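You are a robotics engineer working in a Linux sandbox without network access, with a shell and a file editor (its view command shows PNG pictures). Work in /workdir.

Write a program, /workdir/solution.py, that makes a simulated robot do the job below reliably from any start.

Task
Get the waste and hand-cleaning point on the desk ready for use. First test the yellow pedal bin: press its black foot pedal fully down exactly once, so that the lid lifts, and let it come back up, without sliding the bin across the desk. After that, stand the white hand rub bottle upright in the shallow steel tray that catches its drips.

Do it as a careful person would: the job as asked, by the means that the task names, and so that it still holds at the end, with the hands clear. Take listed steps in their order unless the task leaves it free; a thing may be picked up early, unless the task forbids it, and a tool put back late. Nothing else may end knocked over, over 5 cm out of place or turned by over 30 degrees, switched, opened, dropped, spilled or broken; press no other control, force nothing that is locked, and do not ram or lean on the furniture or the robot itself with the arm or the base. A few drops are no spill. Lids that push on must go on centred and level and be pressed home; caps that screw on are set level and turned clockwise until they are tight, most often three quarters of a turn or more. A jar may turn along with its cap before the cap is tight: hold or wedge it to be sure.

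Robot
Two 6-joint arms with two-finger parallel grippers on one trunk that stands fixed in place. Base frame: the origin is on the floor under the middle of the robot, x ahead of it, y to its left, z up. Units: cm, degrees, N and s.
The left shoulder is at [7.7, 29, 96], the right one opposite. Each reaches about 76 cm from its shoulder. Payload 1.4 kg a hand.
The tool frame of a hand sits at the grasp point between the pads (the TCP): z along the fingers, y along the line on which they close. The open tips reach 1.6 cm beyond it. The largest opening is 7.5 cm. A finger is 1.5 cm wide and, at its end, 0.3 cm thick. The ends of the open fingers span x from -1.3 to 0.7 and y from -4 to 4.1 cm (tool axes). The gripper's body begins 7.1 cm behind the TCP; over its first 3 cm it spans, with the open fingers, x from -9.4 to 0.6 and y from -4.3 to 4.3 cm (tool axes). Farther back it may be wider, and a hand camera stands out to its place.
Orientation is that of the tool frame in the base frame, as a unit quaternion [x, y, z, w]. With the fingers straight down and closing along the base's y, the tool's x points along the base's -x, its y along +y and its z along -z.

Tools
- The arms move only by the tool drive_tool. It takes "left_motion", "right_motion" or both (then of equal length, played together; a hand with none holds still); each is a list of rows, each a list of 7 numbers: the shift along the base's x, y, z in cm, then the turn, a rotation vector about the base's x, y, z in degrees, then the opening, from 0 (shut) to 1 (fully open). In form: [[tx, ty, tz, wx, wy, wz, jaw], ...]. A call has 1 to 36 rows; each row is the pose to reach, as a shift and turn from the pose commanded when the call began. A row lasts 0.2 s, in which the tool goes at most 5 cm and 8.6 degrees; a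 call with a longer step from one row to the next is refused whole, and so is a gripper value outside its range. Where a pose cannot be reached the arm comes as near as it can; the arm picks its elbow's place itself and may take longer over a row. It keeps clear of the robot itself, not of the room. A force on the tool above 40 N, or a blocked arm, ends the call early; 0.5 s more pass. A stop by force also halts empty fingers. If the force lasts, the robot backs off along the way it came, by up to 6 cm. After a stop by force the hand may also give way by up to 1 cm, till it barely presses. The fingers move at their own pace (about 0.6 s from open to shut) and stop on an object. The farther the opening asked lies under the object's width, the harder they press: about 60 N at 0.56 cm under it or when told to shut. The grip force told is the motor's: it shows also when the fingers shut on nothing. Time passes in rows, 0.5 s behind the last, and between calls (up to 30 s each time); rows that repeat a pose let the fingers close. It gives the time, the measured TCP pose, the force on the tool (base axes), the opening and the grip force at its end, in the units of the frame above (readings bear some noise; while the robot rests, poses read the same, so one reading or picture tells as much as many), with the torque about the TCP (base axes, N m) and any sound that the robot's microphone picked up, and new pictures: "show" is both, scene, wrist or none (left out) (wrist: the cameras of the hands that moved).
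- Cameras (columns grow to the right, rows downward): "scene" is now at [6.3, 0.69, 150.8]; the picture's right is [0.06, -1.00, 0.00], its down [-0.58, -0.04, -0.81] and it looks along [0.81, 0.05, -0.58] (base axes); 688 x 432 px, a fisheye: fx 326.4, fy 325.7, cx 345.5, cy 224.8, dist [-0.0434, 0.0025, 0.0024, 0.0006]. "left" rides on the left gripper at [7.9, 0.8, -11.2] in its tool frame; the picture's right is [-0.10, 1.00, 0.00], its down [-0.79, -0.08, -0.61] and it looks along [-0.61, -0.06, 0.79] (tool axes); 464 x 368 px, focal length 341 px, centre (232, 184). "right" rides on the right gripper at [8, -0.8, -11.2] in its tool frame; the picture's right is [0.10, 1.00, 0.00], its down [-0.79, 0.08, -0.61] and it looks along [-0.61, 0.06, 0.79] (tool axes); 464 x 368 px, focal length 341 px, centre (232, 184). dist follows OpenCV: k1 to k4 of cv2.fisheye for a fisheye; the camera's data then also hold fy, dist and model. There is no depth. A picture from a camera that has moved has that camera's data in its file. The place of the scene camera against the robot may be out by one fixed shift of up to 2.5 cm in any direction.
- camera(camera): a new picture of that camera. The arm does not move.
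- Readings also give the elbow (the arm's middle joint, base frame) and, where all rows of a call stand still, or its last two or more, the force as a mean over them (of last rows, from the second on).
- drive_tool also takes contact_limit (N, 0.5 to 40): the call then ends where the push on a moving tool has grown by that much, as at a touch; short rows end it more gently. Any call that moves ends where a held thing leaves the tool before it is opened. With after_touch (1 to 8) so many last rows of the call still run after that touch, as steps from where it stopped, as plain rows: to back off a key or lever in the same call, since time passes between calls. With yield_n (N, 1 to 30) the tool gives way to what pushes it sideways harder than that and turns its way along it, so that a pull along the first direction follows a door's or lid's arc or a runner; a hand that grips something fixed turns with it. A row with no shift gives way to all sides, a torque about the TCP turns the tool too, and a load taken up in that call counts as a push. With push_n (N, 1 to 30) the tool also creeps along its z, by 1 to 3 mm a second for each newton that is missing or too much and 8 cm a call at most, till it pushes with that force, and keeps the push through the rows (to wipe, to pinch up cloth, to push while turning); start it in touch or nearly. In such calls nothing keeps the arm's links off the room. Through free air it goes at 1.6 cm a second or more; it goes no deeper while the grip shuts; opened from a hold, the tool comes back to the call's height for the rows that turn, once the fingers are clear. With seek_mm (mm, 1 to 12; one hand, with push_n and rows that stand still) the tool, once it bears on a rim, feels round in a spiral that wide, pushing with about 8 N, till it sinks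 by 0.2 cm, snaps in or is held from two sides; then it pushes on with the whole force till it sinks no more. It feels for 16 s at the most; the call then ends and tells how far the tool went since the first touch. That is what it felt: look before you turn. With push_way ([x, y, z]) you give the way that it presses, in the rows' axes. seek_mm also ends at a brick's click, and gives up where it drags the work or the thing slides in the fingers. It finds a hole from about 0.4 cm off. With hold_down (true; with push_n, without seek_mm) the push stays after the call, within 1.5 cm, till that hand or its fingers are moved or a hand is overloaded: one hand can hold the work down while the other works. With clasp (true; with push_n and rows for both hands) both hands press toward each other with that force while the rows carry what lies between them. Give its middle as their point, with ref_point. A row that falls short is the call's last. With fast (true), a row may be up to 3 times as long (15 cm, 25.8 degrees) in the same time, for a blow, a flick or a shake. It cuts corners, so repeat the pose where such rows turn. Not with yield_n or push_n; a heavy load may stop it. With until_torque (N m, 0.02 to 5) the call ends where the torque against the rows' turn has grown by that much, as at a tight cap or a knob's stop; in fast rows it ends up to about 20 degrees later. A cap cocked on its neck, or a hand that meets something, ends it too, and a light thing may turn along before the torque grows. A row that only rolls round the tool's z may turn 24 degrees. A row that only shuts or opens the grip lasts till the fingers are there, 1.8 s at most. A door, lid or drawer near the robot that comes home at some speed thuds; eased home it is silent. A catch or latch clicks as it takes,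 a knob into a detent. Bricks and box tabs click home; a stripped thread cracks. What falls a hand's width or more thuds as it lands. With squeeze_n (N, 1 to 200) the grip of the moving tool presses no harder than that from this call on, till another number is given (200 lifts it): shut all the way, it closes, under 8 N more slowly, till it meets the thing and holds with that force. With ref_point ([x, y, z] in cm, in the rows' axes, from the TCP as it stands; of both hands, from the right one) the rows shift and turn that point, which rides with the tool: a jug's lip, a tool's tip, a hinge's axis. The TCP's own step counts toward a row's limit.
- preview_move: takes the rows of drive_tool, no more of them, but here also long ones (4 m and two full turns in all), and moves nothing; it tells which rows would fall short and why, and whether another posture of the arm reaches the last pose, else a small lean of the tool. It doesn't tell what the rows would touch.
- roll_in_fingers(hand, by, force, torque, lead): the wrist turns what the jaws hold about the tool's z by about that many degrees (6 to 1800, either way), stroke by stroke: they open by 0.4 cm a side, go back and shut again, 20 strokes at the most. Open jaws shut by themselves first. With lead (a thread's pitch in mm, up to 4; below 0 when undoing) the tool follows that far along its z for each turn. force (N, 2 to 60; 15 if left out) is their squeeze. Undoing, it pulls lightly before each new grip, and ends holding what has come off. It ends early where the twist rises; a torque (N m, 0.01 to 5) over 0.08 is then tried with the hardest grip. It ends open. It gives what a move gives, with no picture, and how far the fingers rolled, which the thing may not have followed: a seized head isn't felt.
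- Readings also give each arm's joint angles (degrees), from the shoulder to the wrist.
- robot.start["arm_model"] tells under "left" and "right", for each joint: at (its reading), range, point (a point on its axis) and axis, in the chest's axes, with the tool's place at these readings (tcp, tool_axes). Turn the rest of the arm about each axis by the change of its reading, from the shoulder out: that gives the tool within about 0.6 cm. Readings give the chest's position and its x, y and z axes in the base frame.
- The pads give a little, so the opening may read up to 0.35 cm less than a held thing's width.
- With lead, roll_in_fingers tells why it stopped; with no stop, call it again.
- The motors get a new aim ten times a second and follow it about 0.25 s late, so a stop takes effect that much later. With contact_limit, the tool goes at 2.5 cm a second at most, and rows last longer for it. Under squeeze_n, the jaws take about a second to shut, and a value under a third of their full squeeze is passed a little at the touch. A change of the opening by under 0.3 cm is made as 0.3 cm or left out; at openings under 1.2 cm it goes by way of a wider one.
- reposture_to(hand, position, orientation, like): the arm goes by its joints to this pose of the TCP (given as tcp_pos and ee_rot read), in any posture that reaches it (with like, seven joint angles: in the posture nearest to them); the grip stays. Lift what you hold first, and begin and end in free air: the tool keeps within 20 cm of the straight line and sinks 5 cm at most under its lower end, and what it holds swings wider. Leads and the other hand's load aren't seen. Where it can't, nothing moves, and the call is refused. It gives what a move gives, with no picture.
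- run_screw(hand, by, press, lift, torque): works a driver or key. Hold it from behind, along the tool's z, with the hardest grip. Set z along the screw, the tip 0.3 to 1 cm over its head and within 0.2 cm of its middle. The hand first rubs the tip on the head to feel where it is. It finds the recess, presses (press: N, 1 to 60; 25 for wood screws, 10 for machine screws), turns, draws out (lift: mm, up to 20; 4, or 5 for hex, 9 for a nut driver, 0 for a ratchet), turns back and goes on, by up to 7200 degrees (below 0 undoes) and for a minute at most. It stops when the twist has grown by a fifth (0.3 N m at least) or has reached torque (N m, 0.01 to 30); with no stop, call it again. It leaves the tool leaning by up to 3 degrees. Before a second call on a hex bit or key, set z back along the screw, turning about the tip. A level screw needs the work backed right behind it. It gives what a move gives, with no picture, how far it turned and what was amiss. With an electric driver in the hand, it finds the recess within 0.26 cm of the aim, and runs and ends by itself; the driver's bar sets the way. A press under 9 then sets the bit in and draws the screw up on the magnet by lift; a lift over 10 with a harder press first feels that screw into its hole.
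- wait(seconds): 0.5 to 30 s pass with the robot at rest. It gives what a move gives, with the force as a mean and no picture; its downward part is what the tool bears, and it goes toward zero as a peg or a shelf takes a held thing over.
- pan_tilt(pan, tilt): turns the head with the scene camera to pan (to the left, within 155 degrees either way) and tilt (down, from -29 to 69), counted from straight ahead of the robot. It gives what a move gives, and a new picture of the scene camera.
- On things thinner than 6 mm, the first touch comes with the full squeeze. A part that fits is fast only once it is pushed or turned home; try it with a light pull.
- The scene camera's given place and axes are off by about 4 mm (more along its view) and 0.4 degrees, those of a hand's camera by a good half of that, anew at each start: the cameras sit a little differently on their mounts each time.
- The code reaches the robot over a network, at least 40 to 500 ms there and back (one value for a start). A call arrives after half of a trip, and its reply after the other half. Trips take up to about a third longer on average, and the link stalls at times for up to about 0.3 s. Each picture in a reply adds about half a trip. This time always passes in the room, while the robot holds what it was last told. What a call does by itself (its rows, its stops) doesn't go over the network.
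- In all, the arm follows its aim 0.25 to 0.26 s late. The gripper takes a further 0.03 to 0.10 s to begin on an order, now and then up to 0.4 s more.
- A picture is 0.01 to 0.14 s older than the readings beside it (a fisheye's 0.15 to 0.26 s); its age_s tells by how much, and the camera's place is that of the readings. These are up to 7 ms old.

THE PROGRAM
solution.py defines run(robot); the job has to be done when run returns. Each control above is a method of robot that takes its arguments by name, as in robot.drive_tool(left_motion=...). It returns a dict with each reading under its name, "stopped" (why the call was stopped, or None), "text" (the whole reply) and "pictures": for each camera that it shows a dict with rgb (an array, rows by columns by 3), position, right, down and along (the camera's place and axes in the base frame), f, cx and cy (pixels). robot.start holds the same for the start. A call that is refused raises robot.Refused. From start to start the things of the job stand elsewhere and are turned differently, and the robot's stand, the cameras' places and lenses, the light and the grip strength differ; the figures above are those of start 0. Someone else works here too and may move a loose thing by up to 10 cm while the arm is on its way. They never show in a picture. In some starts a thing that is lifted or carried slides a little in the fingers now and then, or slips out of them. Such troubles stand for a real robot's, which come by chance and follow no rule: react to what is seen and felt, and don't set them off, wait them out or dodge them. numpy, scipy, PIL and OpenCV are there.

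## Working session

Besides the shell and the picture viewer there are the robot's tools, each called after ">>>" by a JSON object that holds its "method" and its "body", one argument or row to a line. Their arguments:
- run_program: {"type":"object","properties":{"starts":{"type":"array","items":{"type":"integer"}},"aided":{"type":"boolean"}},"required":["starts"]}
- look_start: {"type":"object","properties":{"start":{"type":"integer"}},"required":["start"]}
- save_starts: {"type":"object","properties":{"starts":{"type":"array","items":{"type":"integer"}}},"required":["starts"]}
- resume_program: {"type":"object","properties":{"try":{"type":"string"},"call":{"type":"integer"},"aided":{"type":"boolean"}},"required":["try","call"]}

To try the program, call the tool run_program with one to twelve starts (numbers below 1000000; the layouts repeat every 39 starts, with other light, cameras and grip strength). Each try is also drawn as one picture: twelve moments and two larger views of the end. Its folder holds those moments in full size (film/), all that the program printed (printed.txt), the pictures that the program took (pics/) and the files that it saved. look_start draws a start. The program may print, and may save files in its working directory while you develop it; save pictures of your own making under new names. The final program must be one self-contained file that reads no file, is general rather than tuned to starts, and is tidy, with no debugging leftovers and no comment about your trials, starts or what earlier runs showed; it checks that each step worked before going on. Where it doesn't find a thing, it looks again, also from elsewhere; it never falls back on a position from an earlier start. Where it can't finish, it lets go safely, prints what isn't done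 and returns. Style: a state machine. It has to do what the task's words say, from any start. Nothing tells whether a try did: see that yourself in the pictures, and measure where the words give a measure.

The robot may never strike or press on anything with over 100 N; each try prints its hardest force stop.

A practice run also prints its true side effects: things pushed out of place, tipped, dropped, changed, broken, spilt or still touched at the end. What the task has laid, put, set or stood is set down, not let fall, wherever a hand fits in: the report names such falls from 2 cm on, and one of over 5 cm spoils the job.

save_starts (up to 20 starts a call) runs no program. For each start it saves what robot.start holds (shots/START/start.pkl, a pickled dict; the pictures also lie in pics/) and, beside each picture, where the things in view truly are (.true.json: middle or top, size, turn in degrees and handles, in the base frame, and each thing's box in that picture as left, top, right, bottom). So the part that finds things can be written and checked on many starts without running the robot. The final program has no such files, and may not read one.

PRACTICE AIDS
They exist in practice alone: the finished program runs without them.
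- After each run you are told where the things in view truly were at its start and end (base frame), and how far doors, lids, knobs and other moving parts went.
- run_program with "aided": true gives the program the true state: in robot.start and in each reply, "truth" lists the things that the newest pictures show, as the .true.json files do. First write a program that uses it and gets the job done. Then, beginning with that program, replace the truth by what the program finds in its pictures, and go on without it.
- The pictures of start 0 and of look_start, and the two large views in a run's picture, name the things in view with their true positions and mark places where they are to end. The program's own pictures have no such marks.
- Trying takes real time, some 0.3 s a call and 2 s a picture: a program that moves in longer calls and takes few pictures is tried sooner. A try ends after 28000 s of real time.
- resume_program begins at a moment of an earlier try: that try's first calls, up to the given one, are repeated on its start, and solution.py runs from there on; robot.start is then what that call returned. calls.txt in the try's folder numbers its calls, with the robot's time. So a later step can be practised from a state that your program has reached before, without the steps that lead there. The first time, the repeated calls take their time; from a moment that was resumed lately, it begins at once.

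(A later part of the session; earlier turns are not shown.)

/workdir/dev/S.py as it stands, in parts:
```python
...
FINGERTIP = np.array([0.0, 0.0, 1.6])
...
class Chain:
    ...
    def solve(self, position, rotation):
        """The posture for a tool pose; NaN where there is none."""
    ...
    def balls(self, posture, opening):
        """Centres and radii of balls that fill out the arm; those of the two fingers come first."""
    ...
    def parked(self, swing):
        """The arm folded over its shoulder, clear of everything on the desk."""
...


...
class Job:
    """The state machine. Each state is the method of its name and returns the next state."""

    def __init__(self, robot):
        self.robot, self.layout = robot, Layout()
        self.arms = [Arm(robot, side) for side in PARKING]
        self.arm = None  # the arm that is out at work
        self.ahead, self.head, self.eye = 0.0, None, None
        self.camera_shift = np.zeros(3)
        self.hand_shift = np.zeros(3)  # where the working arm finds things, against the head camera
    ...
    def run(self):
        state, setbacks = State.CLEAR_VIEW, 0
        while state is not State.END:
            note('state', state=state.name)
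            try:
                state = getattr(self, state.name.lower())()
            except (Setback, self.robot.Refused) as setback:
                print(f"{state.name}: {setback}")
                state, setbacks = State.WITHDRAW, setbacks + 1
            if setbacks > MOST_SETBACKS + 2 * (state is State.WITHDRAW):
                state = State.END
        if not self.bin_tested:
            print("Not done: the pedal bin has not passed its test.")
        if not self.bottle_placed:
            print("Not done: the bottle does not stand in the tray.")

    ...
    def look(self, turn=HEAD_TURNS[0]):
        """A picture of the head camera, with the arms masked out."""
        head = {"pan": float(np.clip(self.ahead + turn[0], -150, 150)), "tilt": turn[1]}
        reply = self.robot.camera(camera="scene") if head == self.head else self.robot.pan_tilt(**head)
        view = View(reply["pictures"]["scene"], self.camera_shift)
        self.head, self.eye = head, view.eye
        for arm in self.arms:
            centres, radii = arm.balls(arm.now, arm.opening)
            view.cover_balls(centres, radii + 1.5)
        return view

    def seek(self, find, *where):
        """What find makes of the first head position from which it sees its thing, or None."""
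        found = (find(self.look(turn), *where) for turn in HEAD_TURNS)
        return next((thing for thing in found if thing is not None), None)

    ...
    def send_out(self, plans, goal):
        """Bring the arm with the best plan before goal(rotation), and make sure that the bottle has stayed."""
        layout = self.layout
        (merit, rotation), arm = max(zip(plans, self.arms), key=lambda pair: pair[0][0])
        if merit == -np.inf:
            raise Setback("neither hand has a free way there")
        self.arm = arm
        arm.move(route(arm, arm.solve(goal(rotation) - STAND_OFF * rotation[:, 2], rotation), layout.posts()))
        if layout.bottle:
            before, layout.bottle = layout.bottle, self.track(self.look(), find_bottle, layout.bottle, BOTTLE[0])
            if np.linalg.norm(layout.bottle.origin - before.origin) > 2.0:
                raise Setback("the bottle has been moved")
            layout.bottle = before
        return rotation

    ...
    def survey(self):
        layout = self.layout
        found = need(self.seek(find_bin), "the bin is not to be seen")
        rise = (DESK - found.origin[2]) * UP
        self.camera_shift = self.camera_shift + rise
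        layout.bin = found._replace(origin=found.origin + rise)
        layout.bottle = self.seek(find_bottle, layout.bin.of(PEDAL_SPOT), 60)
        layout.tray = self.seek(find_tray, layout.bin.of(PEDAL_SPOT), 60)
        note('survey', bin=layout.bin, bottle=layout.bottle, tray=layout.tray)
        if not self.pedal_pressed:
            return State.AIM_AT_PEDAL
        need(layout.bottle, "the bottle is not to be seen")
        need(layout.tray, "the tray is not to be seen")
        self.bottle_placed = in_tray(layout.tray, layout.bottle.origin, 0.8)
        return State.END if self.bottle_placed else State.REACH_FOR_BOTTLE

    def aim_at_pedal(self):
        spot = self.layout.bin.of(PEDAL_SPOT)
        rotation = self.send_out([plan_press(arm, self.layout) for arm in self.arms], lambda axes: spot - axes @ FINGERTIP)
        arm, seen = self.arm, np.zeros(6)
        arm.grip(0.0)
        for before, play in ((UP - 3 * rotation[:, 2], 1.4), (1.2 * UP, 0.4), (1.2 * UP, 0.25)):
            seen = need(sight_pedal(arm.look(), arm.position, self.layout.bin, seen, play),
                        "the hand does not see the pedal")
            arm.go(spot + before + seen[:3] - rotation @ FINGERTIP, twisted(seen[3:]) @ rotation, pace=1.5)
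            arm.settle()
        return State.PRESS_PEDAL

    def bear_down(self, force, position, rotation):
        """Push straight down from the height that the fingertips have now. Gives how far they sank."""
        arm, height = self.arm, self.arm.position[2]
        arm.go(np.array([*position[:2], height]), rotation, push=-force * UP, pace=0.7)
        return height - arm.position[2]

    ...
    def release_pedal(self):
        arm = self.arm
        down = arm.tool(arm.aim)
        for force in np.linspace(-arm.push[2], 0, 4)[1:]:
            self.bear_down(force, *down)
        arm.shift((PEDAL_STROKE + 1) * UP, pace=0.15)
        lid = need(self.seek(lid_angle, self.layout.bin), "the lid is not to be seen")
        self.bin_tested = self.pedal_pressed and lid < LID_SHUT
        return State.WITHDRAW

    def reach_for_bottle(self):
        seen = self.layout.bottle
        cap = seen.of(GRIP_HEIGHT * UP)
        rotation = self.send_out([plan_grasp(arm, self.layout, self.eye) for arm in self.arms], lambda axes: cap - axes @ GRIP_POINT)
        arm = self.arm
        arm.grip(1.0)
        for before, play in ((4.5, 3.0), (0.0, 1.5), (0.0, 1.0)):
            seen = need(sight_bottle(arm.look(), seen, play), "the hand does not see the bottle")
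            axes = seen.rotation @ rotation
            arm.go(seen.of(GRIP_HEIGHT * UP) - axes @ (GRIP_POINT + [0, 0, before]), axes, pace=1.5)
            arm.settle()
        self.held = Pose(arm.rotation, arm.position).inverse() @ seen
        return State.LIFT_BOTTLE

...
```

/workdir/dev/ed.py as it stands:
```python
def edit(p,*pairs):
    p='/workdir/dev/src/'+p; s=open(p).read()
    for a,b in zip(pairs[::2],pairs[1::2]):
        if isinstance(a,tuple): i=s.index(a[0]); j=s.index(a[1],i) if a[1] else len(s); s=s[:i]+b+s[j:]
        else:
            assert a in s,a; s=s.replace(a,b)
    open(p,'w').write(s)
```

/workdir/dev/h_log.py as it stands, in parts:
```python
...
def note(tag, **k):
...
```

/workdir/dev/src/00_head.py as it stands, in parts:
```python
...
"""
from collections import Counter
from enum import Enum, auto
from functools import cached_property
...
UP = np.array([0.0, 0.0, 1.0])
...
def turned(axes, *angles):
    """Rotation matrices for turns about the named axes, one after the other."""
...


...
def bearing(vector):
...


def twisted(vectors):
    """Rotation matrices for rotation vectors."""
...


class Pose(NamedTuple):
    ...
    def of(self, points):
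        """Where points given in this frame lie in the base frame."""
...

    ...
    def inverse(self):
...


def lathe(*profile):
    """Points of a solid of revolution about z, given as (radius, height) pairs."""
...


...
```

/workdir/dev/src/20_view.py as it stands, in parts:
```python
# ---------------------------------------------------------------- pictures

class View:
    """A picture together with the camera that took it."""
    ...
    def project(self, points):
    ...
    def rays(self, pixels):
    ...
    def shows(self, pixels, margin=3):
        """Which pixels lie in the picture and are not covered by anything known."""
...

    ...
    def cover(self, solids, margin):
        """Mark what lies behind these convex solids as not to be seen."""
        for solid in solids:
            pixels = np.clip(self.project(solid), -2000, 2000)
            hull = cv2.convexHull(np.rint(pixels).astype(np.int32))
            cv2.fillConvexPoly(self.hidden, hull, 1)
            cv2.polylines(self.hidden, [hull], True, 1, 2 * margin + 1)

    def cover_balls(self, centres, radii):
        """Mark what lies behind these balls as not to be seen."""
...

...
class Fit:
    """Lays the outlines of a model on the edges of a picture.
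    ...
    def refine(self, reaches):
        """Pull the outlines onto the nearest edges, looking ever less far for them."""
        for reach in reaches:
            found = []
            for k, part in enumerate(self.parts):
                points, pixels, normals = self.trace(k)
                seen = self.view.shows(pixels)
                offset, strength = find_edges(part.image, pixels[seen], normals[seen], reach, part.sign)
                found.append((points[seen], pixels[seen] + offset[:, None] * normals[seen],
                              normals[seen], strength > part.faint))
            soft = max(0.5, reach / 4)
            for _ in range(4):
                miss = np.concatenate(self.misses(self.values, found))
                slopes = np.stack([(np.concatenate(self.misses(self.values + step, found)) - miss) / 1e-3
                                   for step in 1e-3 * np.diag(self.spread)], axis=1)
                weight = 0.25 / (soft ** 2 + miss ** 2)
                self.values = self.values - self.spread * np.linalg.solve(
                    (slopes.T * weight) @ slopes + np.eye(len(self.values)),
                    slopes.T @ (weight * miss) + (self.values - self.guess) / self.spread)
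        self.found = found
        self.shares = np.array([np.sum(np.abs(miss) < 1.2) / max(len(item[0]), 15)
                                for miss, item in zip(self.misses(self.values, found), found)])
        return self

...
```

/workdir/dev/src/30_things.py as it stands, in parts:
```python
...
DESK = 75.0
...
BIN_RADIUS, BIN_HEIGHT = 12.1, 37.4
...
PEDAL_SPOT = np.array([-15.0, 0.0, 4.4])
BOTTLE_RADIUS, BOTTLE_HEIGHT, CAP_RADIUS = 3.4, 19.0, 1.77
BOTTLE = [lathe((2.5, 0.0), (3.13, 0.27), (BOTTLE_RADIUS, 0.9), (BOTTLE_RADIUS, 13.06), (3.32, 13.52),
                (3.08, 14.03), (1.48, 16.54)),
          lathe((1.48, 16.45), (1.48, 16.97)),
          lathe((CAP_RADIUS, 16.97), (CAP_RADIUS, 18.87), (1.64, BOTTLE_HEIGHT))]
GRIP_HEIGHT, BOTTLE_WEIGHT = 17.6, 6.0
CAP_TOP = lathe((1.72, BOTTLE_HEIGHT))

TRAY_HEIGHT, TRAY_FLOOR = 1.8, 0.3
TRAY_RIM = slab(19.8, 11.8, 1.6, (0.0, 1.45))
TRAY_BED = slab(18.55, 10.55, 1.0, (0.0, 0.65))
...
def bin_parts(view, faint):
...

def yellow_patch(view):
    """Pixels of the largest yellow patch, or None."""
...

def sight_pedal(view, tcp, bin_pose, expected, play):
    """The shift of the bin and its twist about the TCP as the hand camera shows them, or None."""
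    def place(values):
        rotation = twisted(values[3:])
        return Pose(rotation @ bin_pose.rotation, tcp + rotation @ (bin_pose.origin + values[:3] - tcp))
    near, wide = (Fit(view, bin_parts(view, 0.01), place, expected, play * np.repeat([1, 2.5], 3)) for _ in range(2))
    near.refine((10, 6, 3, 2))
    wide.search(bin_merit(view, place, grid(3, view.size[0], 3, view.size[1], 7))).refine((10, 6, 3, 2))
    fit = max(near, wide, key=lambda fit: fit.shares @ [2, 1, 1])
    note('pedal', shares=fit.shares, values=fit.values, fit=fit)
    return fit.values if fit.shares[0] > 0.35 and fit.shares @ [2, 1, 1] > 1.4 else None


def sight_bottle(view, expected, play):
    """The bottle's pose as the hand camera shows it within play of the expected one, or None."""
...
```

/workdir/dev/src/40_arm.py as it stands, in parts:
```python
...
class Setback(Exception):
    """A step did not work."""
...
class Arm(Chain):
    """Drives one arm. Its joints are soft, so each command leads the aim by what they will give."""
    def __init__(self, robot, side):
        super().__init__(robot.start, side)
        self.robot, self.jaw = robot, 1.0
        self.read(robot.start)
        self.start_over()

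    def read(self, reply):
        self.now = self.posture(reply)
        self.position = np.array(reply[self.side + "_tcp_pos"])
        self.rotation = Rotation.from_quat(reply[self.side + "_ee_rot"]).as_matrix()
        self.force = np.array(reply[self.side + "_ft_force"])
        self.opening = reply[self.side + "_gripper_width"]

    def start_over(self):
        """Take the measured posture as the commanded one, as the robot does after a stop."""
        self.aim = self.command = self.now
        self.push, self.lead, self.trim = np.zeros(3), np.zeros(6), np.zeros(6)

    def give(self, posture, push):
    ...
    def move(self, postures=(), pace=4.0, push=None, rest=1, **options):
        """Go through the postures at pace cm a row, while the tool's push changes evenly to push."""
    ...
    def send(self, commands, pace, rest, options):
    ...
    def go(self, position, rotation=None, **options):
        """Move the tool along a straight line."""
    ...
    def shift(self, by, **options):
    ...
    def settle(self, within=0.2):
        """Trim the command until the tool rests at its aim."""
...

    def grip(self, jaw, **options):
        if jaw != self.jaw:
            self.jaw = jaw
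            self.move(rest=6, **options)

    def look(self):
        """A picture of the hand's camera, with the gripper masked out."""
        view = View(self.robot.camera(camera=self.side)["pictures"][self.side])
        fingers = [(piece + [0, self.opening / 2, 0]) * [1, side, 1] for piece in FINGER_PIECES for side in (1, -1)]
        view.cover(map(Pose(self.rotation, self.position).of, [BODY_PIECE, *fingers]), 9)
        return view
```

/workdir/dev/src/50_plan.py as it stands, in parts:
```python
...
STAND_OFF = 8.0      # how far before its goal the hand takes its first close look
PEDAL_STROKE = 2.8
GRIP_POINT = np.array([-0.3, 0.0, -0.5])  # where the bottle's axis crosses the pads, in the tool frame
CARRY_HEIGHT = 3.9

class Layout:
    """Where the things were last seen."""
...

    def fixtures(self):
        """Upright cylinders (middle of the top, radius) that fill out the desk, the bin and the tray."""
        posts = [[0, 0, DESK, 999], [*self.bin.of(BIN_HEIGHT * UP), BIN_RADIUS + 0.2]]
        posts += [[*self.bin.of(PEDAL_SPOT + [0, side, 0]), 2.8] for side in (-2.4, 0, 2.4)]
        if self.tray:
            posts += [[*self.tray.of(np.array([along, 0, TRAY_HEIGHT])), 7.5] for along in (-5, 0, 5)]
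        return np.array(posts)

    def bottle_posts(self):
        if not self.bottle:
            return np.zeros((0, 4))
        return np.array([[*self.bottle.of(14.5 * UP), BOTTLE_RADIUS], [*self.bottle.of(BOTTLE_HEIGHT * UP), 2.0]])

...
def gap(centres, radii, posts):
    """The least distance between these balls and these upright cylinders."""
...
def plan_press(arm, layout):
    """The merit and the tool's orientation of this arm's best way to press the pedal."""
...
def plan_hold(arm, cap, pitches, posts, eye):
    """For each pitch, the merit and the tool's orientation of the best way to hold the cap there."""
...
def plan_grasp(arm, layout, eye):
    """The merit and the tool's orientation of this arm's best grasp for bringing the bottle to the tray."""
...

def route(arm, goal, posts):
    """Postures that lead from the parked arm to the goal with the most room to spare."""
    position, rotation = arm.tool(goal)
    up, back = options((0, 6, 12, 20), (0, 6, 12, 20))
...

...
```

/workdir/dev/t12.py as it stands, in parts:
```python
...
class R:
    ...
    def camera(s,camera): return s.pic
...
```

View /workdir/start0/pics/000_scene.png

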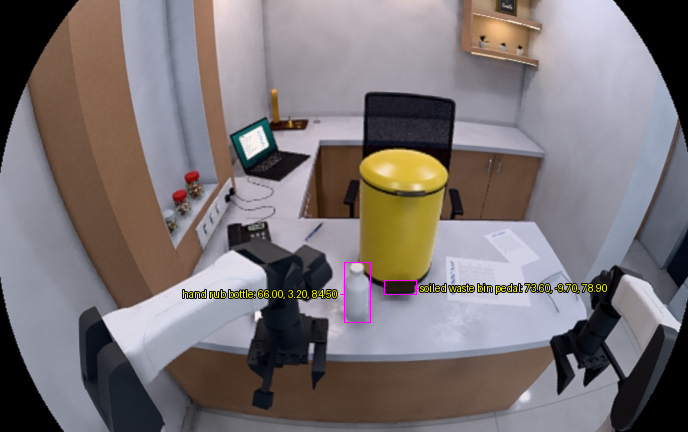

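```bash
cd /workdir/dev && cp -r src src_bak1 && python3 - <<'E'
from ed import edit
edit('00_head.py','from collections import Counter\n','')
edit('20_view.py','''        for solid in solids:
            pixels = np.clip(self.project(solid), -2000, 2000)
            hull = cv2.convexHull(np.rint(pixels).astype(np.int32))
            cv2.fillConvexPoly(self.hidden, hull, 1)
            cv2.polylines(self.hidden, [hull], True, 1, 2 * margin + 1)
''','''        for solid in solids:
            ahead = solid[(solid - self.eye) @ self.axes[2] > 0.1]
            if len(ahead):
                hull = cv2.convexHull(np.rint(self.project(ahead)).astype(np.int32))
                cv2.fillConvexPoly(self.hidden, hull, 1)
                cv2.polylines(self.hidden, [hull], True, 1, 2 * margin + 1)
''','        self.found = found\n','')
edit('30_things.py','GRIP_HEIGHT, BOTTLE_WEIGHT = 17.6, 6.0\nCAP_TOP = lathe((1.72, BOTTLE_HEIGHT))\n',
'''CAP_TOP = lathe((1.72, BOTTLE_HEIGHT))
BOTTLE_ROOM = lathe(*[(BOTTLE_RADIUS + 1.2, height) for height in range(0, 15, 2)], (2.8, BOTTLE_HEIGHT + 1))
GRIP_HEIGHT, BOTTLE_WEIGHT = 17.6, 5.0
''')
edit('40_arm.py','self.robot, self.jaw = robot, 1.0','self.robot, self.jaw, self.heard = robot, 1.0, ""',
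'''        self.opening = reply[self.side + "_gripper_width"]
''','''        self.opening = reply[self.side + "_gripper_width"]
        self.heard += str(reply.get("heard", ""))

    @property
    def pose(self):
        return Pose(self.rotation, self.position)
''','        self.force = np.array(reply[self.side + "_ft_force"])\n','',
'''    def grip(self, jaw, **options):''','''    def relax(self):
        """Command the posture that the arm has, so that it does not spring off when it lets go."""
        self.send(np.array([self.command, self.now]), 0.5, 1, {})
        self.aim = self.command
        self.push, self.lead, self.trim = np.zeros(3), np.zeros(6), np.zeros(6)

    def grip(self, jaw, **options):''',
'map(Pose(self.rotation, self.position).of,','map(self.pose.of,')
edit('50_plan.py','CARRY_HEIGHT = 3.9','CARRY_HEIGHT = 3.6   # of the bottle\'s foot over the desk',
'''def route(arm''','''def detour(start, goal, layout):
    """A place to pass between two places of the bottle's foot, so that it keeps off the bin and its pedal."""
    vias = [(3 * start + goal) / 4 - out * layout.bin.rotation[:, 0] for out in range(0, 13, 3)]

    def merit(via):
        path = np.concatenate([np.linspace(start, via, 6)[1:], np.linspace(via, goal, 12)])
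        return min(gap(path, np.full(len(path), BOTTLE_RADIUS), layout.bin_posts()), 1.5)
    return max(vias, key=merit)


def route(arm''',
('    def fixtures(self):','    def bottle_posts'),'''    def bin_posts(self):
        """Upright cylinders (middle of the top, radius) that fill out the bin."""
        pedal = [[*self.bin.of(PEDAL_SPOT + [0, side, 0]), 2.8] for side in (-2.4, 0, 2.4)]
        return np.array([[*self.bin.of(BIN_HEIGHT * UP), BIN_RADIUS + 0.2], *pedal])

    def fixtures(self):
        posts = [[0, 0, DESK, 999], *self.bin_posts()]
        if self.tray:
            posts += [[*self.tray.of(np.array([along, 0, TRAY_HEIGHT])), 7.5] for along in (-5, 0, 5)]
        return np.array(posts)

''')
E
cat > src/60_job.py <<'E'
# ---------------------------------------------------------------- the job

HEAD_TURNS = ((15, 45), (35, 55), (-10, 38), (55, 45))  # pan from the bin's bearing, and tilt
PARKING = {"left": 70.0, "right": -50.0}                # swing from the bin's bearing
MOST_PUSH, MOST_SETBACKS = 38.0, 12
LID_SHUT, LID_LIFTED, LID_WIDE = 5.0, 40.0, 60.0
NO_PUSH = np.zeros(3)


class State(Enum):
    CLEAR_VIEW = auto()
    SURVEY = auto()
    AIM_AT_PEDAL = auto()
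    PRESS_PEDAL = auto()
    RELEASE_PEDAL = auto()
    REACH_FOR_BOTTLE = auto()
    LIFT_BOTTLE = auto()
    CARRY_BOTTLE = auto()
    SET_BOTTLE_DOWN = auto()
    PUT_BOTTLE_BACK = auto()
    LET_GO = auto()
    WITHDRAW = auto()
    END = auto()


# The state that follows a setback; WITHDRAW where none is named.
FALLBACK = {State.CLEAR_VIEW: State.CLEAR_VIEW,
            State.PRESS_PEDAL: State.RELEASE_PEDAL,
            State.LIFT_BOTTLE: State.PUT_BOTTLE_BACK,
            State.CARRY_BOTTLE: State.PUT_BOTTLE_BACK,
            State.SET_BOTTLE_DOWN: State.PUT_BOTTLE_BACK,
            State.PUT_BOTTLE_BACK: State.LET_GO}


def need(found, lack):
    if found is None:
        raise Setback(lack)
    return found


def standing(foot):
    return Pose(np.eye(3), np.array([*foot[:2], DESK]))


def in_tray(tray, foot):
    """Whether a bottle that stands here is inside the rim. It cannot stand on the rim, hence the slack."""
    return np.all(np.abs(tray.inverse().of(foot))[:2] < TRAY_BED.max(axis=0)[:2] - BOTTLE_RADIUS + 1.0)


def holds_cap(arm):
    return arm.jaw == 0 and abs(arm.opening - 2 * CAP_RADIUS) < 0.7


class Hold:
    """The bottle in the fingers. It is steered against the pose in which it stood, so steady errors cancel."""

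    def __init__(self, arm, foot, seen):
        self.arm, self.tool, self.source = arm, arm.pose, foot
        self.foot, self.turn = foot, 0.0
        self.in_hand = arm.pose.inverse() @ seen
        self.check(1.0)
        self.at_first = self.in_hand

    def check(self, play=2.0):
        """Make sure that the bottle is still held, and see whether it has slid in the fingers."""
        arm = self.arm
        if not holds_cap(arm):
            raise Setback("the cap is not between the fingers")
        seen = sight_bottle(arm.look(), arm.pose @ self.in_hand, play)
        if seen:
            self.in_hand = arm.pose.inverse() @ seen

    def bring(self, foot, turn=None, **options):
        """Hold the bottle upright with its foot here, turned so far from how it stood."""
        turn = self.turn if turn is None else turn
        spin, pivot = turned("Z", turn), self.tool.of(GRIP_POINT)
        tool = Pose(spin, pivot - spin @ pivot + foot - self.source) @ self.tool @ self.at_first @ self.in_hand.inverse()
        self.arm.go(tool.origin, tool.rotation, **options)
        self.foot, self.turn = foot, turn

    def lift(self):
        self.bring(self.foot + 0.5 * UP, push=BOTTLE_WEIGHT * UP, pace=0.7)
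        self.bring(standing(self.foot).of(CARRY_HEIGHT * UP), pace=1.0)
        self.arm.settle(0.4)

    def carry(self, place, turn, layout):
        goal = standing(place).of(CARRY_HEIGHT * UP)
        self.bring(detour(self.foot, goal, layout), (3 * self.turn + turn) / 4, pace=2.0)
        self.bring(goal, turn, pace=2.0)
        self.arm.settle(0.3)

    def lower(self, level):
        """Set the foot down on this level and let it take the weight. Gives by how much it rests too high."""
        self.bring(np.array([*self.foot[:2], level]), pace=0.6)
        height = self.arm.tool(self.arm.aim)[0][2]
        self.bring(self.foot - 0.3 * UP, push=NO_PUSH, pace=0.6)
        note('touchdown', high=self.arm.position[2] - height)
        return self.arm.position[2] - height

    def resume(self):
        """Go on from where the arm has stopped."""
        self.foot = self.source + self.arm.pose.of(GRIP_POINT) - self.tool.of(GRIP_POINT)
        self.turn = bearing(self.arm.rotation[:, 2]) - bearing(self.tool.rotation[:, 2])


class Job:
    """The state machine. Each state is the method of its name and returns the next state."""

    def __init__(self, robot):
        self.robot, self.layout = robot, Layout()
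        self.arms = [Arm(robot, side) for side in PARKING]
        self.arm = self.hold = None  # the arm that is out at work, and its hold on the bottle
        self.ahead, self.head, self.eye = 0.0, None, None
        self.camera_shift = np.zeros(3)
        self.widest_lid = 0.0
        self.pedal_pressed = self.lid_shut = self.bottle_placed = False

    def run(self):
        state, setbacks = State.CLEAR_VIEW, 0
        while state is not State.END:
            note('state', state=state.name)
            try:
                state = getattr(self, state.name.lower())()
            except (Setback, self.robot.Refused) as setback:
                print(f"{state.name}: {setback}")
                state, setbacks = FALLBACK.get(state, State.WITHDRAW), setbacks + 1
            # An arm that is still out gets a few more chances to let go and withdraw.
            if setbacks > MOST_SETBACKS + (4 if self.arm else 0):
                state = State.END
        if self.widest_lid < LID_WIDE:
            print("Not done: the pedal was not seen to go fully down.")
        elif not self.lid_shut:
            print("Not done: the lid was not seen to come back down.")
        if not self.bottle_placed:
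            print("Not done: the bottle was not seen standing in the tray.")

    # ---- looking

    def look(self, turn=HEAD_TURNS[0]):
        """A picture of the head camera, with the arms masked out."""
        head = {"pan": float(np.clip(self.ahead + turn[0], -150, 150)), "tilt": turn[1]}
        reply = self.robot.camera(camera="scene") if head == self.head else self.robot.pan_tilt(**head)
        view = View(reply["pictures"]["scene"], self.camera_shift)
        self.head, self.eye = head, view.eye
        for arm in self.arms:
            centres, radii = arm.balls(arm.now, arm.opening)
            view.cover_balls(centres, radii + 1.5)
        return view

    def seek(self, find, *where):
        """What find makes of the first head position from which it sees its thing, or None."""
        found = (find(self.look(turn), *where) for turn in HEAD_TURNS)
        return next((thing for thing in found if thing is not None), None)

    @staticmethod
    def track(view, find, pose, solid):
        """Where a thing is now, or None if it is gone. While it is hidden it is taken to have stayed."""
        hidden = view.shows(view.project(pose.of(solid))).mean() < 0.8
        return find(view, pose.origin, 12) or (pose if hidden else None)

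    def send_out(self, plans, goal):
        """Bring the arm with the best plan before goal(rotation), and make sure that the bottle has stayed."""
        layout = self.layout
        (merit, rotation), arm = max(zip(plans, self.arms), key=lambda pair: pair[0][0])
        if merit == -np.inf:
            raise Setback("neither hand has a free way there")
        self.arm = arm
        arm.move(route(arm, arm.solve(goal(rotation) - STAND_OFF * rotation[:, 2], rotation), layout.posts()))
        if layout.bottle:
            found = need(self.track(self.look(), find_bottle, layout.bottle, BOTTLE[0]), "the bottle is gone")
            if np.linalg.norm(found.origin - layout.bottle.origin) > 2.0:
                layout.bottle = found
                raise Setback("the bottle has been moved")
        return rotation

    # ---- states

    def clear_view(self):
        view = View(self.robot.start["pictures"]["scene"])
        patch = yellow_patch(view)
        for pan in (0, 60, -60):
            if patch is None:
                view = self.look((pan, 35))
                patch = yellow_patch(view)
        if patch is not None:
            self.ahead = bearing(view.rays(patch.mean(axis=0)))
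        for arm in self.arms:
            arm.move([arm.parked(arm.aim[0]), arm.parked(self.ahead + PARKING[arm.side])])
        return State.SURVEY

    def survey(self):
        layout = self.layout
        found = need(self.seek(find_bin), "the bin is not to be seen")
        rise = (DESK - found.origin[2]) * UP
        self.camera_shift = self.camera_shift + rise
        layout.bin = found._replace(origin=found.origin + rise)
        layout.bottle = self.seek(find_bottle, layout.bin.of(PEDAL_SPOT), 60)
        layout.tray = self.seek(find_tray, layout.bin.of(PEDAL_SPOT), 60)
        note('survey', bin=layout.bin, bottle=layout.bottle, tray=layout.tray)
        if not self.pedal_pressed:
            return State.AIM_AT_PEDAL
        self.lid_shut = need(self.seek(lid_angle, layout.bin), "the lid is not to be seen") < LID_SHUT
        if not self.lid_shut:
            raise Setback("the lid has not come down")
        need(layout.bottle, "the bottle is not to be seen")
        need(layout.tray, "the tray is not to be seen")
        self.bottle_placed = in_tray(layout.tray, layout.bottle.origin)
        return State.END if self.bottle_placed else State.REACH_FOR_BOTTLE

    def aim_at_pedal(self):
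        layout = self.layout
        spot = layout.bin.of(PEDAL_SPOT)
        rotation = self.send_out([plan_press(arm, layout) for arm in self.arms], lambda axes: spot - axes @ FINGERTIP)
        arm, seen = self.arm, np.zeros(6)
        arm.grip(0.0)
        for before, play in ((UP - 3 * rotation[:, 2], 1.4), (1.2 * UP, 0.4), (1.2 * UP, 0.25)):
            view = arm.look()
            if layout.bottle:
                view.cover([displaced(layout.bottle, seen, arm.position).of(BOTTLE_ROOM)], 0)
            seen = need(sight_pedal(view, arm.position, layout.bin, seen, play), "the hand does not see the pedal")
            arm.go(spot + before + seen[:3] - rotation @ FINGERTIP, twisted(seen[3:]) @ rotation, pace=1.5)
            arm.settle()
        return State.PRESS_PEDAL

    def bear_down(self, force, position, rotation):
        """Push straight down from the height that the fingertips have now. Gives how far they sank."""
        arm, height = self.arm, self.arm.position[2]
        arm.go(np.array([*position[:2], height]), rotation, push=-force * UP, pace=0.7)
        return height - arm.position[2]

    def press_pedal(self):
        """Push ever harder, with the lid as the gauge, until it stands wide and rises no more."""
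        arm = self.arm
        arm.heard = ""
        arm.shift(-1.7 * UP, pace=0.4)
        (position, rotation), force = arm.tool(arm.aim), 5.0
        while force <= MOST_PUSH:
            force += 3.0 * (self.bear_down(force, position, rotation) < 0.4)
            depth, before = position[2] - arm.position[2], self.widest_lid
            if depth > 1.5:
                self.widest_lid = max(before, self.seek(lid_angle, self.layout.bin) or 0.0)
            note('press', force=force, depth=depth, lid=self.widest_lid)
            if LID_WIDE < before > self.widest_lid - 2:
                return State.RELEASE_PEDAL
            if depth > PEDAL_STROKE + 1 and self.widest_lid < LID_SHUT:
                raise Setback("the fingertips have missed the pedal")
        raise Setback("the pedal does not go fully down")

    def release_pedal(self):
        arm = self.arm
        self.pedal_pressed = self.widest_lid > LID_LIFTED or "click" in arm.heard
        down = arm.tool(arm.aim)
        for force in np.linspace(-arm.push[2], 0, 4)[1:]:
            self.bear_down(force, *down)
        arm.shift((PEDAL_STROKE + 1) * UP, pace=0.11)
        return State.WITHDRAW

    def reach_for_bottle(self):
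        layout, seen = self.layout, self.layout.bottle
        cap = seen.of(GRIP_HEIGHT * UP)
        plans = [plan_grasp(arm, layout, self.eye) for arm in self.arms]
        rotation, arm = self.send_out(plans, lambda axes: cap - axes @ GRIP_POINT), self.arm
        arm.grip(1.0)
        for before, play in ((4.5, 3.0), (0.0, 1.5), (0.0, 1.0)):
            seen = need(sight_bottle(arm.look(), seen, play), "the hand does not see the bottle")
            axes = seen.rotation @ rotation
            arm.go(seen.of(GRIP_HEIGHT * UP) - axes @ (GRIP_POINT + [0, 0, before]), axes, pace=1.5)
            arm.settle()
        arm.grip(0.0)
        self.hold = Hold(arm, layout.bottle.origin, seen)
        return State.LIFT_BOTTLE

    def lift_bottle(self):
        self.hold.lift()
        self.hold.check()
        return State.CARRY_BOTTLE

    def tray_has_stayed(self):
        layout, view = self.layout, self.look()
        view.cover([BOTTLE[0] + self.hold.foot], 3)
        layout.tray = need(self.track(view, find_tray, layout.tray, TRAY_RIM), "the tray is gone")
        return np.linalg.norm((layout.tray.origin - self.hold.foot)[:2]) < 1.0

    def carry_bottle(self):
        layout, fingers = self.layout, self.hold.tool.rotation[:, 2]
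        (merit,), (axes,) = plan_hold(self.arm, layout.tray.of(GRIP_HEIGHT * UP), [-np.degrees(np.arcsin(fingers[2]))],
                                      layout.fixtures(), self.eye)
        if merit == -np.inf:
            raise Setback("the tray is out of reach with this grasp")
        self.hold.carry(layout.tray.origin, bearing(axes[:, 2]) - bearing(fingers), layout)
        self.hold.check()
        return State.SET_BOTTLE_DOWN if self.tray_has_stayed() else State.CARRY_BOTTLE

    def set_bottle_down(self):
        too_high = self.hold.lower(DESK + TRAY_FLOOR)
        if not self.tray_has_stayed():
            return State.LIFT_BOTTLE
        if too_high > TRAY_HEIGHT - TRAY_FLOOR:
            raise Setback("the bottle does not reach the tray's floor")
        return State.LET_GO

    def put_bottle_back(self):
        hold = self.hold
        hold.resume()
        if holds_cap(self.arm):
            hold.lift()
            hold.carry(hold.source, 0.0, self.layout)
            hold.lower(DESK)
        return State.LET_GO

    def let_go(self):
        arm, hold = self.arm, self.hold
        hold.resume()
        self.layout.bottle, self.hold = standing(hold.foot), None
        if holds_cap(arm):
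            arm.relax()
            arm.grip(1.0)
        return State.WITHDRAW

    def withdraw(self):
        arm = self.arm
        if arm:
            if arm.opening > 1.0:
                arm.grip(1.0)
            arm.shift(-STAND_OFF * arm.rotation[:, 2], push=NO_PUSH, pace=2.0)
            arm.move([*route(arm, arm.aim, self.layout.posts())[::-1], arm.parked(self.ahead + PARKING[arm.side])])
            self.arm = None
        return State.SURVEY


def run(robot):
    Job(robot).run()
E
python3 - <<'E'
import sys; sys.path.insert(0,'/workdir/dev')
from ed import edit
edit('30_things.py',('def sight_pedal','    near.refine'),'''def displaced(pose, values, pivot):
    """A pose shifted by the first three values, then twisted about the pivot by the other three."""
    rotation = twisted(values[3:])
    return Pose(rotation @ pose.rotation, pivot + rotation @ (pose.origin + values[:3] - pivot))


def sight_pedal(view, tcp, bin_pose, expected, play):
    """The shift of the bin and its twist about the TCP as the hand camera shows them, or None."""
    def place(values):
        return displaced(bin_pose, values, tcp)
    near, wide = (Fit(view, bin_parts(view, 0.01), place, expected, play * np.repeat([1, 2.5], 3)) for _ in range(2))
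''')
E
grep -n "found" vis.py show.py t8.py t12.py | head; python3 build.py h_log.py && python3 -c "import S" && cat t12.py
```

```text
vis.py:21:    """joint LS over shape and poses, with the edges that the fits found"""
vis.py:22:    Es=[[f.view.eye+100*f.view.rays(it[1][it[3]]) for it in f.found] for f in fits]
# replay first pedal looks
from vis import *; from logs import *; import sys
class R:
    def __init__(s,st): s.start=st
    def camera(s,camera): return s.pic
def looks(run,tag):
    L=log(run); rb=R(L[0][2]); arms={h:Arm(rb,h) for h in('left','right')}; k0=0; lay=None
    for n,k,r in L:
        if n=='drive_tool':
            for a in arms.values(): a.read(r)
        if n=='camera': rb.pic=r; side=k['camera']
        if n=='note' and k=='survey': lay={a:(Pose(*b) if b else None) for a,b in r.items()}; k0=0
        if n=='note' and k==tag: yield k0,arms[side],lay,r; k0+=1
if __name__=='__main__':
  ims=[]
  for run in runs(sys.argv[1]):
    for k,a,lay,r in looks(run,'pedal'):
        if k==0: seen=np.zeros(6)
        if seen is None: continue
        seen=sight_pedal(a.look(),a.position,lay['bin'],seen,(1.4,.4,.25)[k]); N=NOTES['pedal']
        if N['shares']@[2,1,1]<2.8 or '72' in run: print(run,k,N['shares'],N['values']); ims.append(draw(N['fit'])[::-1,::-1])
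  mont(ims[:4],4,'../view/z.png',scale=.9)
```

>>> {"method": "run_program", "body": {
  "starts": [67,70,72,78,79,80,81,82,83,84,85,86],
  "aided": true
}}

```text
start 67: the program ran to its end; ended at 125 s after 71 calls; force stops 0; side effects: none; picture: runs/014_start67/film.png
truly, at the start (base frame, cm): soiled waste bin pedal middle [59.6, -18.8, 78.9], turned to -0.0 degrees (shut 0.0, open 6.0); hand rub bottle middle [56.0, -11.0, 84.5], turned 150.0 degrees; instrument tray middle [69.6, 21.0, 75.9], turned -94.0 degrees
truly, at the end (base frame, cm): soiled waste bin pedal middle [59.6, -18.8, 78.9], turned to -0.0 degrees (shut 0.0, open 6.0); hand rub bottle middle [68.7, 19.8, 84.9], turned -178.0 degrees
truly, parts that move: soiled waste bin pedal turns from 0 (shut) to 6 (open) degrees: -0 at the start, -0 to 6.5 on the way, -0 at the end; soiled waste bin lid turns from 0 (shut) to 94 (open) degrees: -0 at the start, -0 to 31.4 on the way, -0 at the end; desk phone nine key slides from 0 (shut) to 2 (open) mm: -0 at the start, -0 to -0 on the way, -0 at the end

start 70: the program ran to its end; ended at 198 s after 92 calls; force stops 0; side effects: none; picture: runs/014_start70/film.png
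truly, at the start (base frame, cm): soiled waste bin pedal middle [64.3, -17.5, 78.9], turned to -0.0 degrees (shut 0.0, open 6.0); hand rub bottle middle [75.7, 0.7, 84.5], turned 154.0 degrees; instrument tray top [64.5, 25.9, 75.3], turned -45.0 degrees; instrument tray middle [64.5, 25.9, 75.9], turned -45.0 degrees
truly, at the end (base frame, cm): soiled waste bin pedal middle [64.3, -17.5, 78.9], turned to -0.0 degrees (shut 0.0, open 6.0); hand rub bottle middle [75.7, 0.7, 84.5], turned 154.0 degrees; instrument tray top [64.5, 25.9, 75.3], turned -45.0 degrees
truly, parts that move: soiled waste bin pedal turns from 0 (shut) to 6 (open) degrees: -0 at the start, -0 to 6.5 on the way, -0 at the end; soiled waste bin lid turns from 0 (shut) to 94 (open) degrees: -0 at the start, -0 to 39.2 on the way, -0 at the end
REACH_FOR_BOTTLE: the left arm does not reach far enough
REACH_FOR_BOTTLE: the left arm does not reach far enough
REACH_FOR_BOTTLE: the left arm does not reach far enough
REACH_FOR_BOTTLE: the left arm does not reach far enough
Not done: the bottle was not seen standing in the tray.

start 72: the program ran to its end; ended at 219 s after 133 calls; force stops 0; side effects: none; picture: runs/014_start72/film.png
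truly, at the start (base frame, cm): soiled waste bin pedal middle [33.9, -64.0, 78.9], turned to -0.0 degrees (shut 0.0, open 6.0); hand rub bottle middle [33.9, -54.0, 84.5], turned 59.0 degrees; instrument tray top [59.7, -34.6, 75.3], turned 78.0 degrees; instrument tray middle [59.7, -34.6, 75.9], turned 78.0 degrees
truly, at the end (base frame, cm): soiled waste bin pedal middle [33.9, -64.0, 78.9], turned to -0.0 degrees (shut 0.0, open 6.0); hand rub bottle middle [-2.7, -66.6, 84.5], turned -16.0 degrees; instrument tray top [59.7, -34.6, 75.3], turned 78.0 degrees; treatment plan sheet middle [11.9, -87.4, 75.0], its own corners [[-6.2, -86.4, 75.0], [5.0, -104.2, 75.1], [30.1, -88.3, 75.1], [18.9, -70.6, 75.0]], 100% lying open
truly, parts that move: soiled waste bin pedal turns from 0 (shut) to 6 (open) degrees: -0 at the start, -0 to 6.5 on the way, -0 at the end; soiled waste bin lid turns from 0 (shut) to 94 (open) degrees: -0 at the start, -0 to 20.8 on the way, -0 at the end; desk phone nine key slides from 0 (shut) to 2 (open) mm: -0 at the start, -0 to -0 on the way, -0 at the end; desk phone zero key slides from 0 (shut) to 2 (open) mm: -0 at the start, -0 to -0 on the way, -0 at the end
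SURVEY: the bottle is not to be seen
SURVEY: the bottle is not to be seen
SURVEY: the bottle is not to be seen
SURVEY: the bottle is not to be seen
Not done: the bottle was not seen standing in the tray.

start 78: the program ran to its end; ended at 126 s after 67 calls; force stops 0; side effects: none; picture: runs/014_start78/film.png
truly, at the start (base frame, cm): soiled waste bin pedal middle [73.6, -9.7, 78.9], turned to -0.0 degrees (shut 0.0, open 6.0); hand rub bottle middle [66.0, 3.1, 84.5], turned 83.0 degrees
truly, at the end (base frame, cm): soiled waste bin pedal middle [73.6, -9.7, 78.9], turned to -0.0 degrees (shut 0.0, open 6.0); hand rub bottle middle [70.3, 29.1, 84.9], turned 105.0 degrees; instrument tray top [69.9, 28.9, 75.3], turned 12.0 degrees
truly, parts that move: soiled waste bin pedal turns from 0 (shut) to 6 (open) degrees: -0 at the start, -0 to 6.5 on the way, -0 at the end; soiled waste bin lid turns from 0 (shut) to 94 (open) degrees: -0 at the start, -0 to 30.6 on the way, -0 at the end

start 79: the simulator could not run this start; take another

start 80: the program ran to its end; ended at 166 s after 97 calls; force stops 0; side effects: none; picture: runs/014_start80/film.png
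truly, at the start (base frame, cm): soiled waste bin pedal middle [70.4, -14.6, 78.9], turned to -0.0 degrees (shut 0.0, open 6.0); hand rub bottle middle [60.9, -3.3, 84.5], turned 56.0 degrees; instrument tray top [61.8, 14.2, 75.3], turned 143.0 degrees; instrument tray middle [61.8, 14.2, 75.9], turned 143.0 degrees
truly, at the end (base frame, cm): soiled waste bin pedal middle [70.4, -14.6, 78.9], turned to -0.0 degrees (shut 0.0, open 6.0); hand rub bottle middle [61.0, 14.7, 84.9], turned 71.0 degrees
truly, parts that move: soiled waste bin pedal turns from 0 (shut) to 6 (open) degrees: -0 at the start, -0 to 6.5 on the way, -0 at the end; soiled waste bin lid turns from 0 (shut) to 94 (open) degrees: -0 at the start, -0 to 40.4 on the way, -0 at the end
LIFT_BOTTLE: the left arm stopped: stopped in row 1 (left hand): the held thing left the tool; the commanded pose is now the measured one

start 81: the program ran to its end; ended at 118 s after 68 calls; force stops 0; side effects: none; picture: runs/014_start81/film.png
truly, at the start (base frame, cm): soiled waste bin pedal middle [53.9, -22.7, 78.9], turned to -0.0 degrees (shut 0.0, open 6.0); hand rub bottle middle [61.6, 1.7, 84.5], turned -110.0 degrees; instrument tray top [63.9, 15.4, 75.3], turned 0.0 degrees; instrument tray middle [63.9, 15.4, 75.9], turned 0.0 degrees
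truly, at the end (base frame, cm): soiled waste bin pedal middle [53.9, -22.7, 78.9], turned to -0.0 degrees (shut 0.0, open 6.0); hand rub bottle middle [63.4, 15.0, 84.9], turned -95.0 degrees
truly, parts that move: soiled waste bin pedal turns from 0 (shut) to 6 (open) degrees: -0 at the start, -0 to 6.5 on the way, -0 at the end; soiled waste bin lid turns from 0 (shut) to 94 (open) degrees: -0 at the start, -0 to 17.2 on the way, -0 at the end; desk phone zero key slides from 0 (shut) to 2 (open) mm: -0 at the start, -0 to -0 on the way, -0 at the end; desk phone nine key slides from 0 (shut) to 2 (open) mm: -0 at the start, -0 to -0 on the way, -0 at the end

start 82: the program ran to its end; ended at 130 s after 70 calls; force stops 0; side effects: none; picture: runs/014_start82/film.png
truly, at the start (base frame, cm): soiled waste bin pedal middle [64.2, -8.0, 78.9], turned to -0.0 degrees (shut 0.0, open 6.0); hand rub bottle middle [59.4, 9.3, 84.5], turned 77.0 degrees; instrument tray top [69.1, 25.5, 75.3], turned -161.0 degrees; instrument tray middle [69.1, 25.5, 75.9], turned -161.0 degrees
truly, at the end (base frame, cm): soiled waste bin pedal middle [64.2, -8.0, 78.9], turned to -0.0 degrees (shut 0.0, open 6.0); hand rub bottle middle [69.6, 25.0, 84.9], turned 83.0 degrees; instrument tray top [69.1, 25.5, 75.3], turned -161.0 degrees
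truly, parts that move: soiled waste bin pedal turns from 0 (shut) to 6 (open) degrees: -0 at the start, -0 to 6.5 on the way, -0 at the end; soiled waste bin lid turns from 0 (shut) to 94 (open) degrees: -0 at the start, -0 to 25.8 on the way, -0 at the end; desk phone nine key slides from 0 (shut) to 2 (open) mm: -0 at the start, -0 to -0 on the way, -0 at the end

start 83: the program ran to its end; ended at 120 s after 68 calls; force stops 0; side effects: none; picture: runs/014_start83/film.png
truly, at the start (base frame, cm): soiled waste bin pedal middle [37.3, -68.6, 78.9], turned to -0.0 degrees (shut 0.0, open 6.0); hand rub bottle middle [38.7, -54.7, 84.5], turned -48.0 degrees; instrument tray top [61.2, -42.4, 75.3], turned -137.0 degrees; soiled waste bin middle [47.5, -79.6, 92.2], turned -137.0 degrees; treatment plan sheet middle [15.1, -91.7, 75.0], its own corners [[-3.1, -90.8, 75.0], [8.3, -108.5, 75.1], [33.3, -92.5, 75.1], [22.0, -74.8, 75.0]], 100% lying open; soiled waste bin lid middle [47.4, -79.5, 111.3], turned to -0.0 degrees (shut 0.0, open 94.0)
truly, at the end (base frame, cm): soiled waste bin pedal middle [37.3, -68.6, 78.9], turned to -0.0 degrees (shut 0.0, open 6.0); hand rub bottle middle [61.3, -43.3, 84.9], turned -21.0 degrees; instrument tray top [61.2, -42.4, 75.3], turned -137.0 degrees
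truly, parts that move: soiled waste bin pedal turns from 0 (shut) to 6 (open) degrees: -0 at the start, -0 to 6.5 on the way, -0 at the end; soiled waste bin lid turns from 0 (shut) to 94 (open) degrees: -0 at the start, -0 to 20.2 on the way, -0 at the end; desk phone zero key slides from 0 (shut) to 2 (open) mm: -0 at the start, -0 to -0 on the way, -0 at the end; desk phone nine key slides from 0 (shut) to 2 (open) mm: -0 at the start, -0 to -0 on the way, -0 at the end

start 84: the program ran to its end; ended at 187 s after 90 calls; force stops 0; side effects: none; picture: runs/014_start84/film.png
truly, at the start (base frame, cm): soiled waste bin pedal middle [55.8, -11.8, 78.9], turned to -0.0 degrees (shut 0.0, open 6.0); hand rub bottle middle [50.4, 2.5, 84.5], turned -17.0 degrees; instrument tray middle [59.1, 33.7, 75.9], turned -58.0 degrees
truly, at the end (base frame, cm): soiled waste bin pedal middle [55.8, -11.8, 78.9], turned to -0.0 degrees (shut 0.0, open 6.0); hand rub bottle middle [58.7, 33.0, 84.9], turned 18.0 degrees
truly, parts that move: soiled waste bin pedal turns from 0 (shut) to 6 (open) degrees: -0 at the start, -0 to 6.5 on the way, -0 at the end; soiled waste bin lid turns from 0 (shut) to 94 (open) degrees: -0 at the start, -0 to 19.6 on the way, -0 at the end; desk phone zero key slides from 0 (shut) to 2 (open) mm: -0 at the start, -0 to -0 on the way, -0 at the end; desk phone nine key slides from 0 (shut) to 2 (open) mm: -0 at the start, -0 to -0 on the way, -0 at the end; cove light switch turns from -9 (shut) to 9 (open) degrees: 9 at the start, 9 to 9 on the way, 9 at the end; wall spot switch turns from -9 (shut) to 9 (open) degrees: 9 at the start, 9 to 9 on the way, 9 at the end
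LIFT_BOTTLE: the left arm stopped: stopped in row 4 (left hand): the held thing left the tool; the commanded pose is now the measured one

start 85: the program ran to its end; ended at 125 s after 73 calls; force stops 0; side effects: none; picture: runs/014_start85/film.png
truly, at the start (base frame, cm): soiled waste bin pedal middle [63.1, -9.9, 78.9], turned to -0.0 degrees (shut 0.0, open 6.0); hand rub bottle middle [52.8, 7.6, 84.5], turned 85.0 degrees
truly, at the end (base frame, cm): soiled waste bin pedal middle [63.1, -9.9, 78.9], turned to -0.0 degrees (shut 0.0, open 6.0); hand rub bottle middle [60.8, 31.0, 84.9], turned 118.0 degrees
truly, parts that move: soiled waste bin pedal turns from 0 (shut) to 6 (open) degrees: -0 at the start, -0 to 6.5 on the way, -0 at the end; soiled waste bin lid turns from 0 (shut) to 94 (open) degrees: -0 at the start, -0 to 30.2 on the way, -0 at the end; wall spot switch turns from -9 (shut) to 9 (open) degrees: 9 at the start, 9 to 9 on the way, 9 at the end

start 86: the program ran to its end; ended at 169 s after 95 calls; force stops 0; side effects: none; picture: runs/014_start86/film.png
truly, at the start (base frame, cm): soiled waste bin pedal middle [60.3, 36.6, 78.9], turned to -0.0 degrees (shut 0.0, open 6.0); hand rub bottle middle [37.9, 38.6, 84.5], turned 79.0 degrees; instrument tray top [44.5, 60.1, 75.3], turned -81.0 degrees; instrument tray middle [44.5, 60.1, 75.9], turned -81.0 degrees; soiled waste bin lid middle [70.5, 47.4, 111.3], turned to -0.0 degrees (shut 0.0, open 94.0)
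truly, at the end (base frame, cm): soiled waste bin pedal middle [60.3, 36.6, 78.9], turned to -0.0 degrees (shut 0.0, open 6.0); hand rub bottle middle [45.3, 59.9, 84.9], turned 94.0 degrees; instrument tray top [44.5, 60.1, 75.3], turned -81.0 degrees
truly, parts that move: soiled waste bin pedal turns from 0 (shut) to 6 (open) degrees: -0 at the start, -0 to 6.5 on the way, -0 at the end; soiled waste bin lid turns from 0 (shut) to 94 (open) degrees: -0 at the start, -0 to 21.6 on the way, -0 at the end
CARRY_BOTTLE: the left arm stopped: stopped in row 5 (left hand): the held thing left the tool; the commanded pose is now the measured one
```

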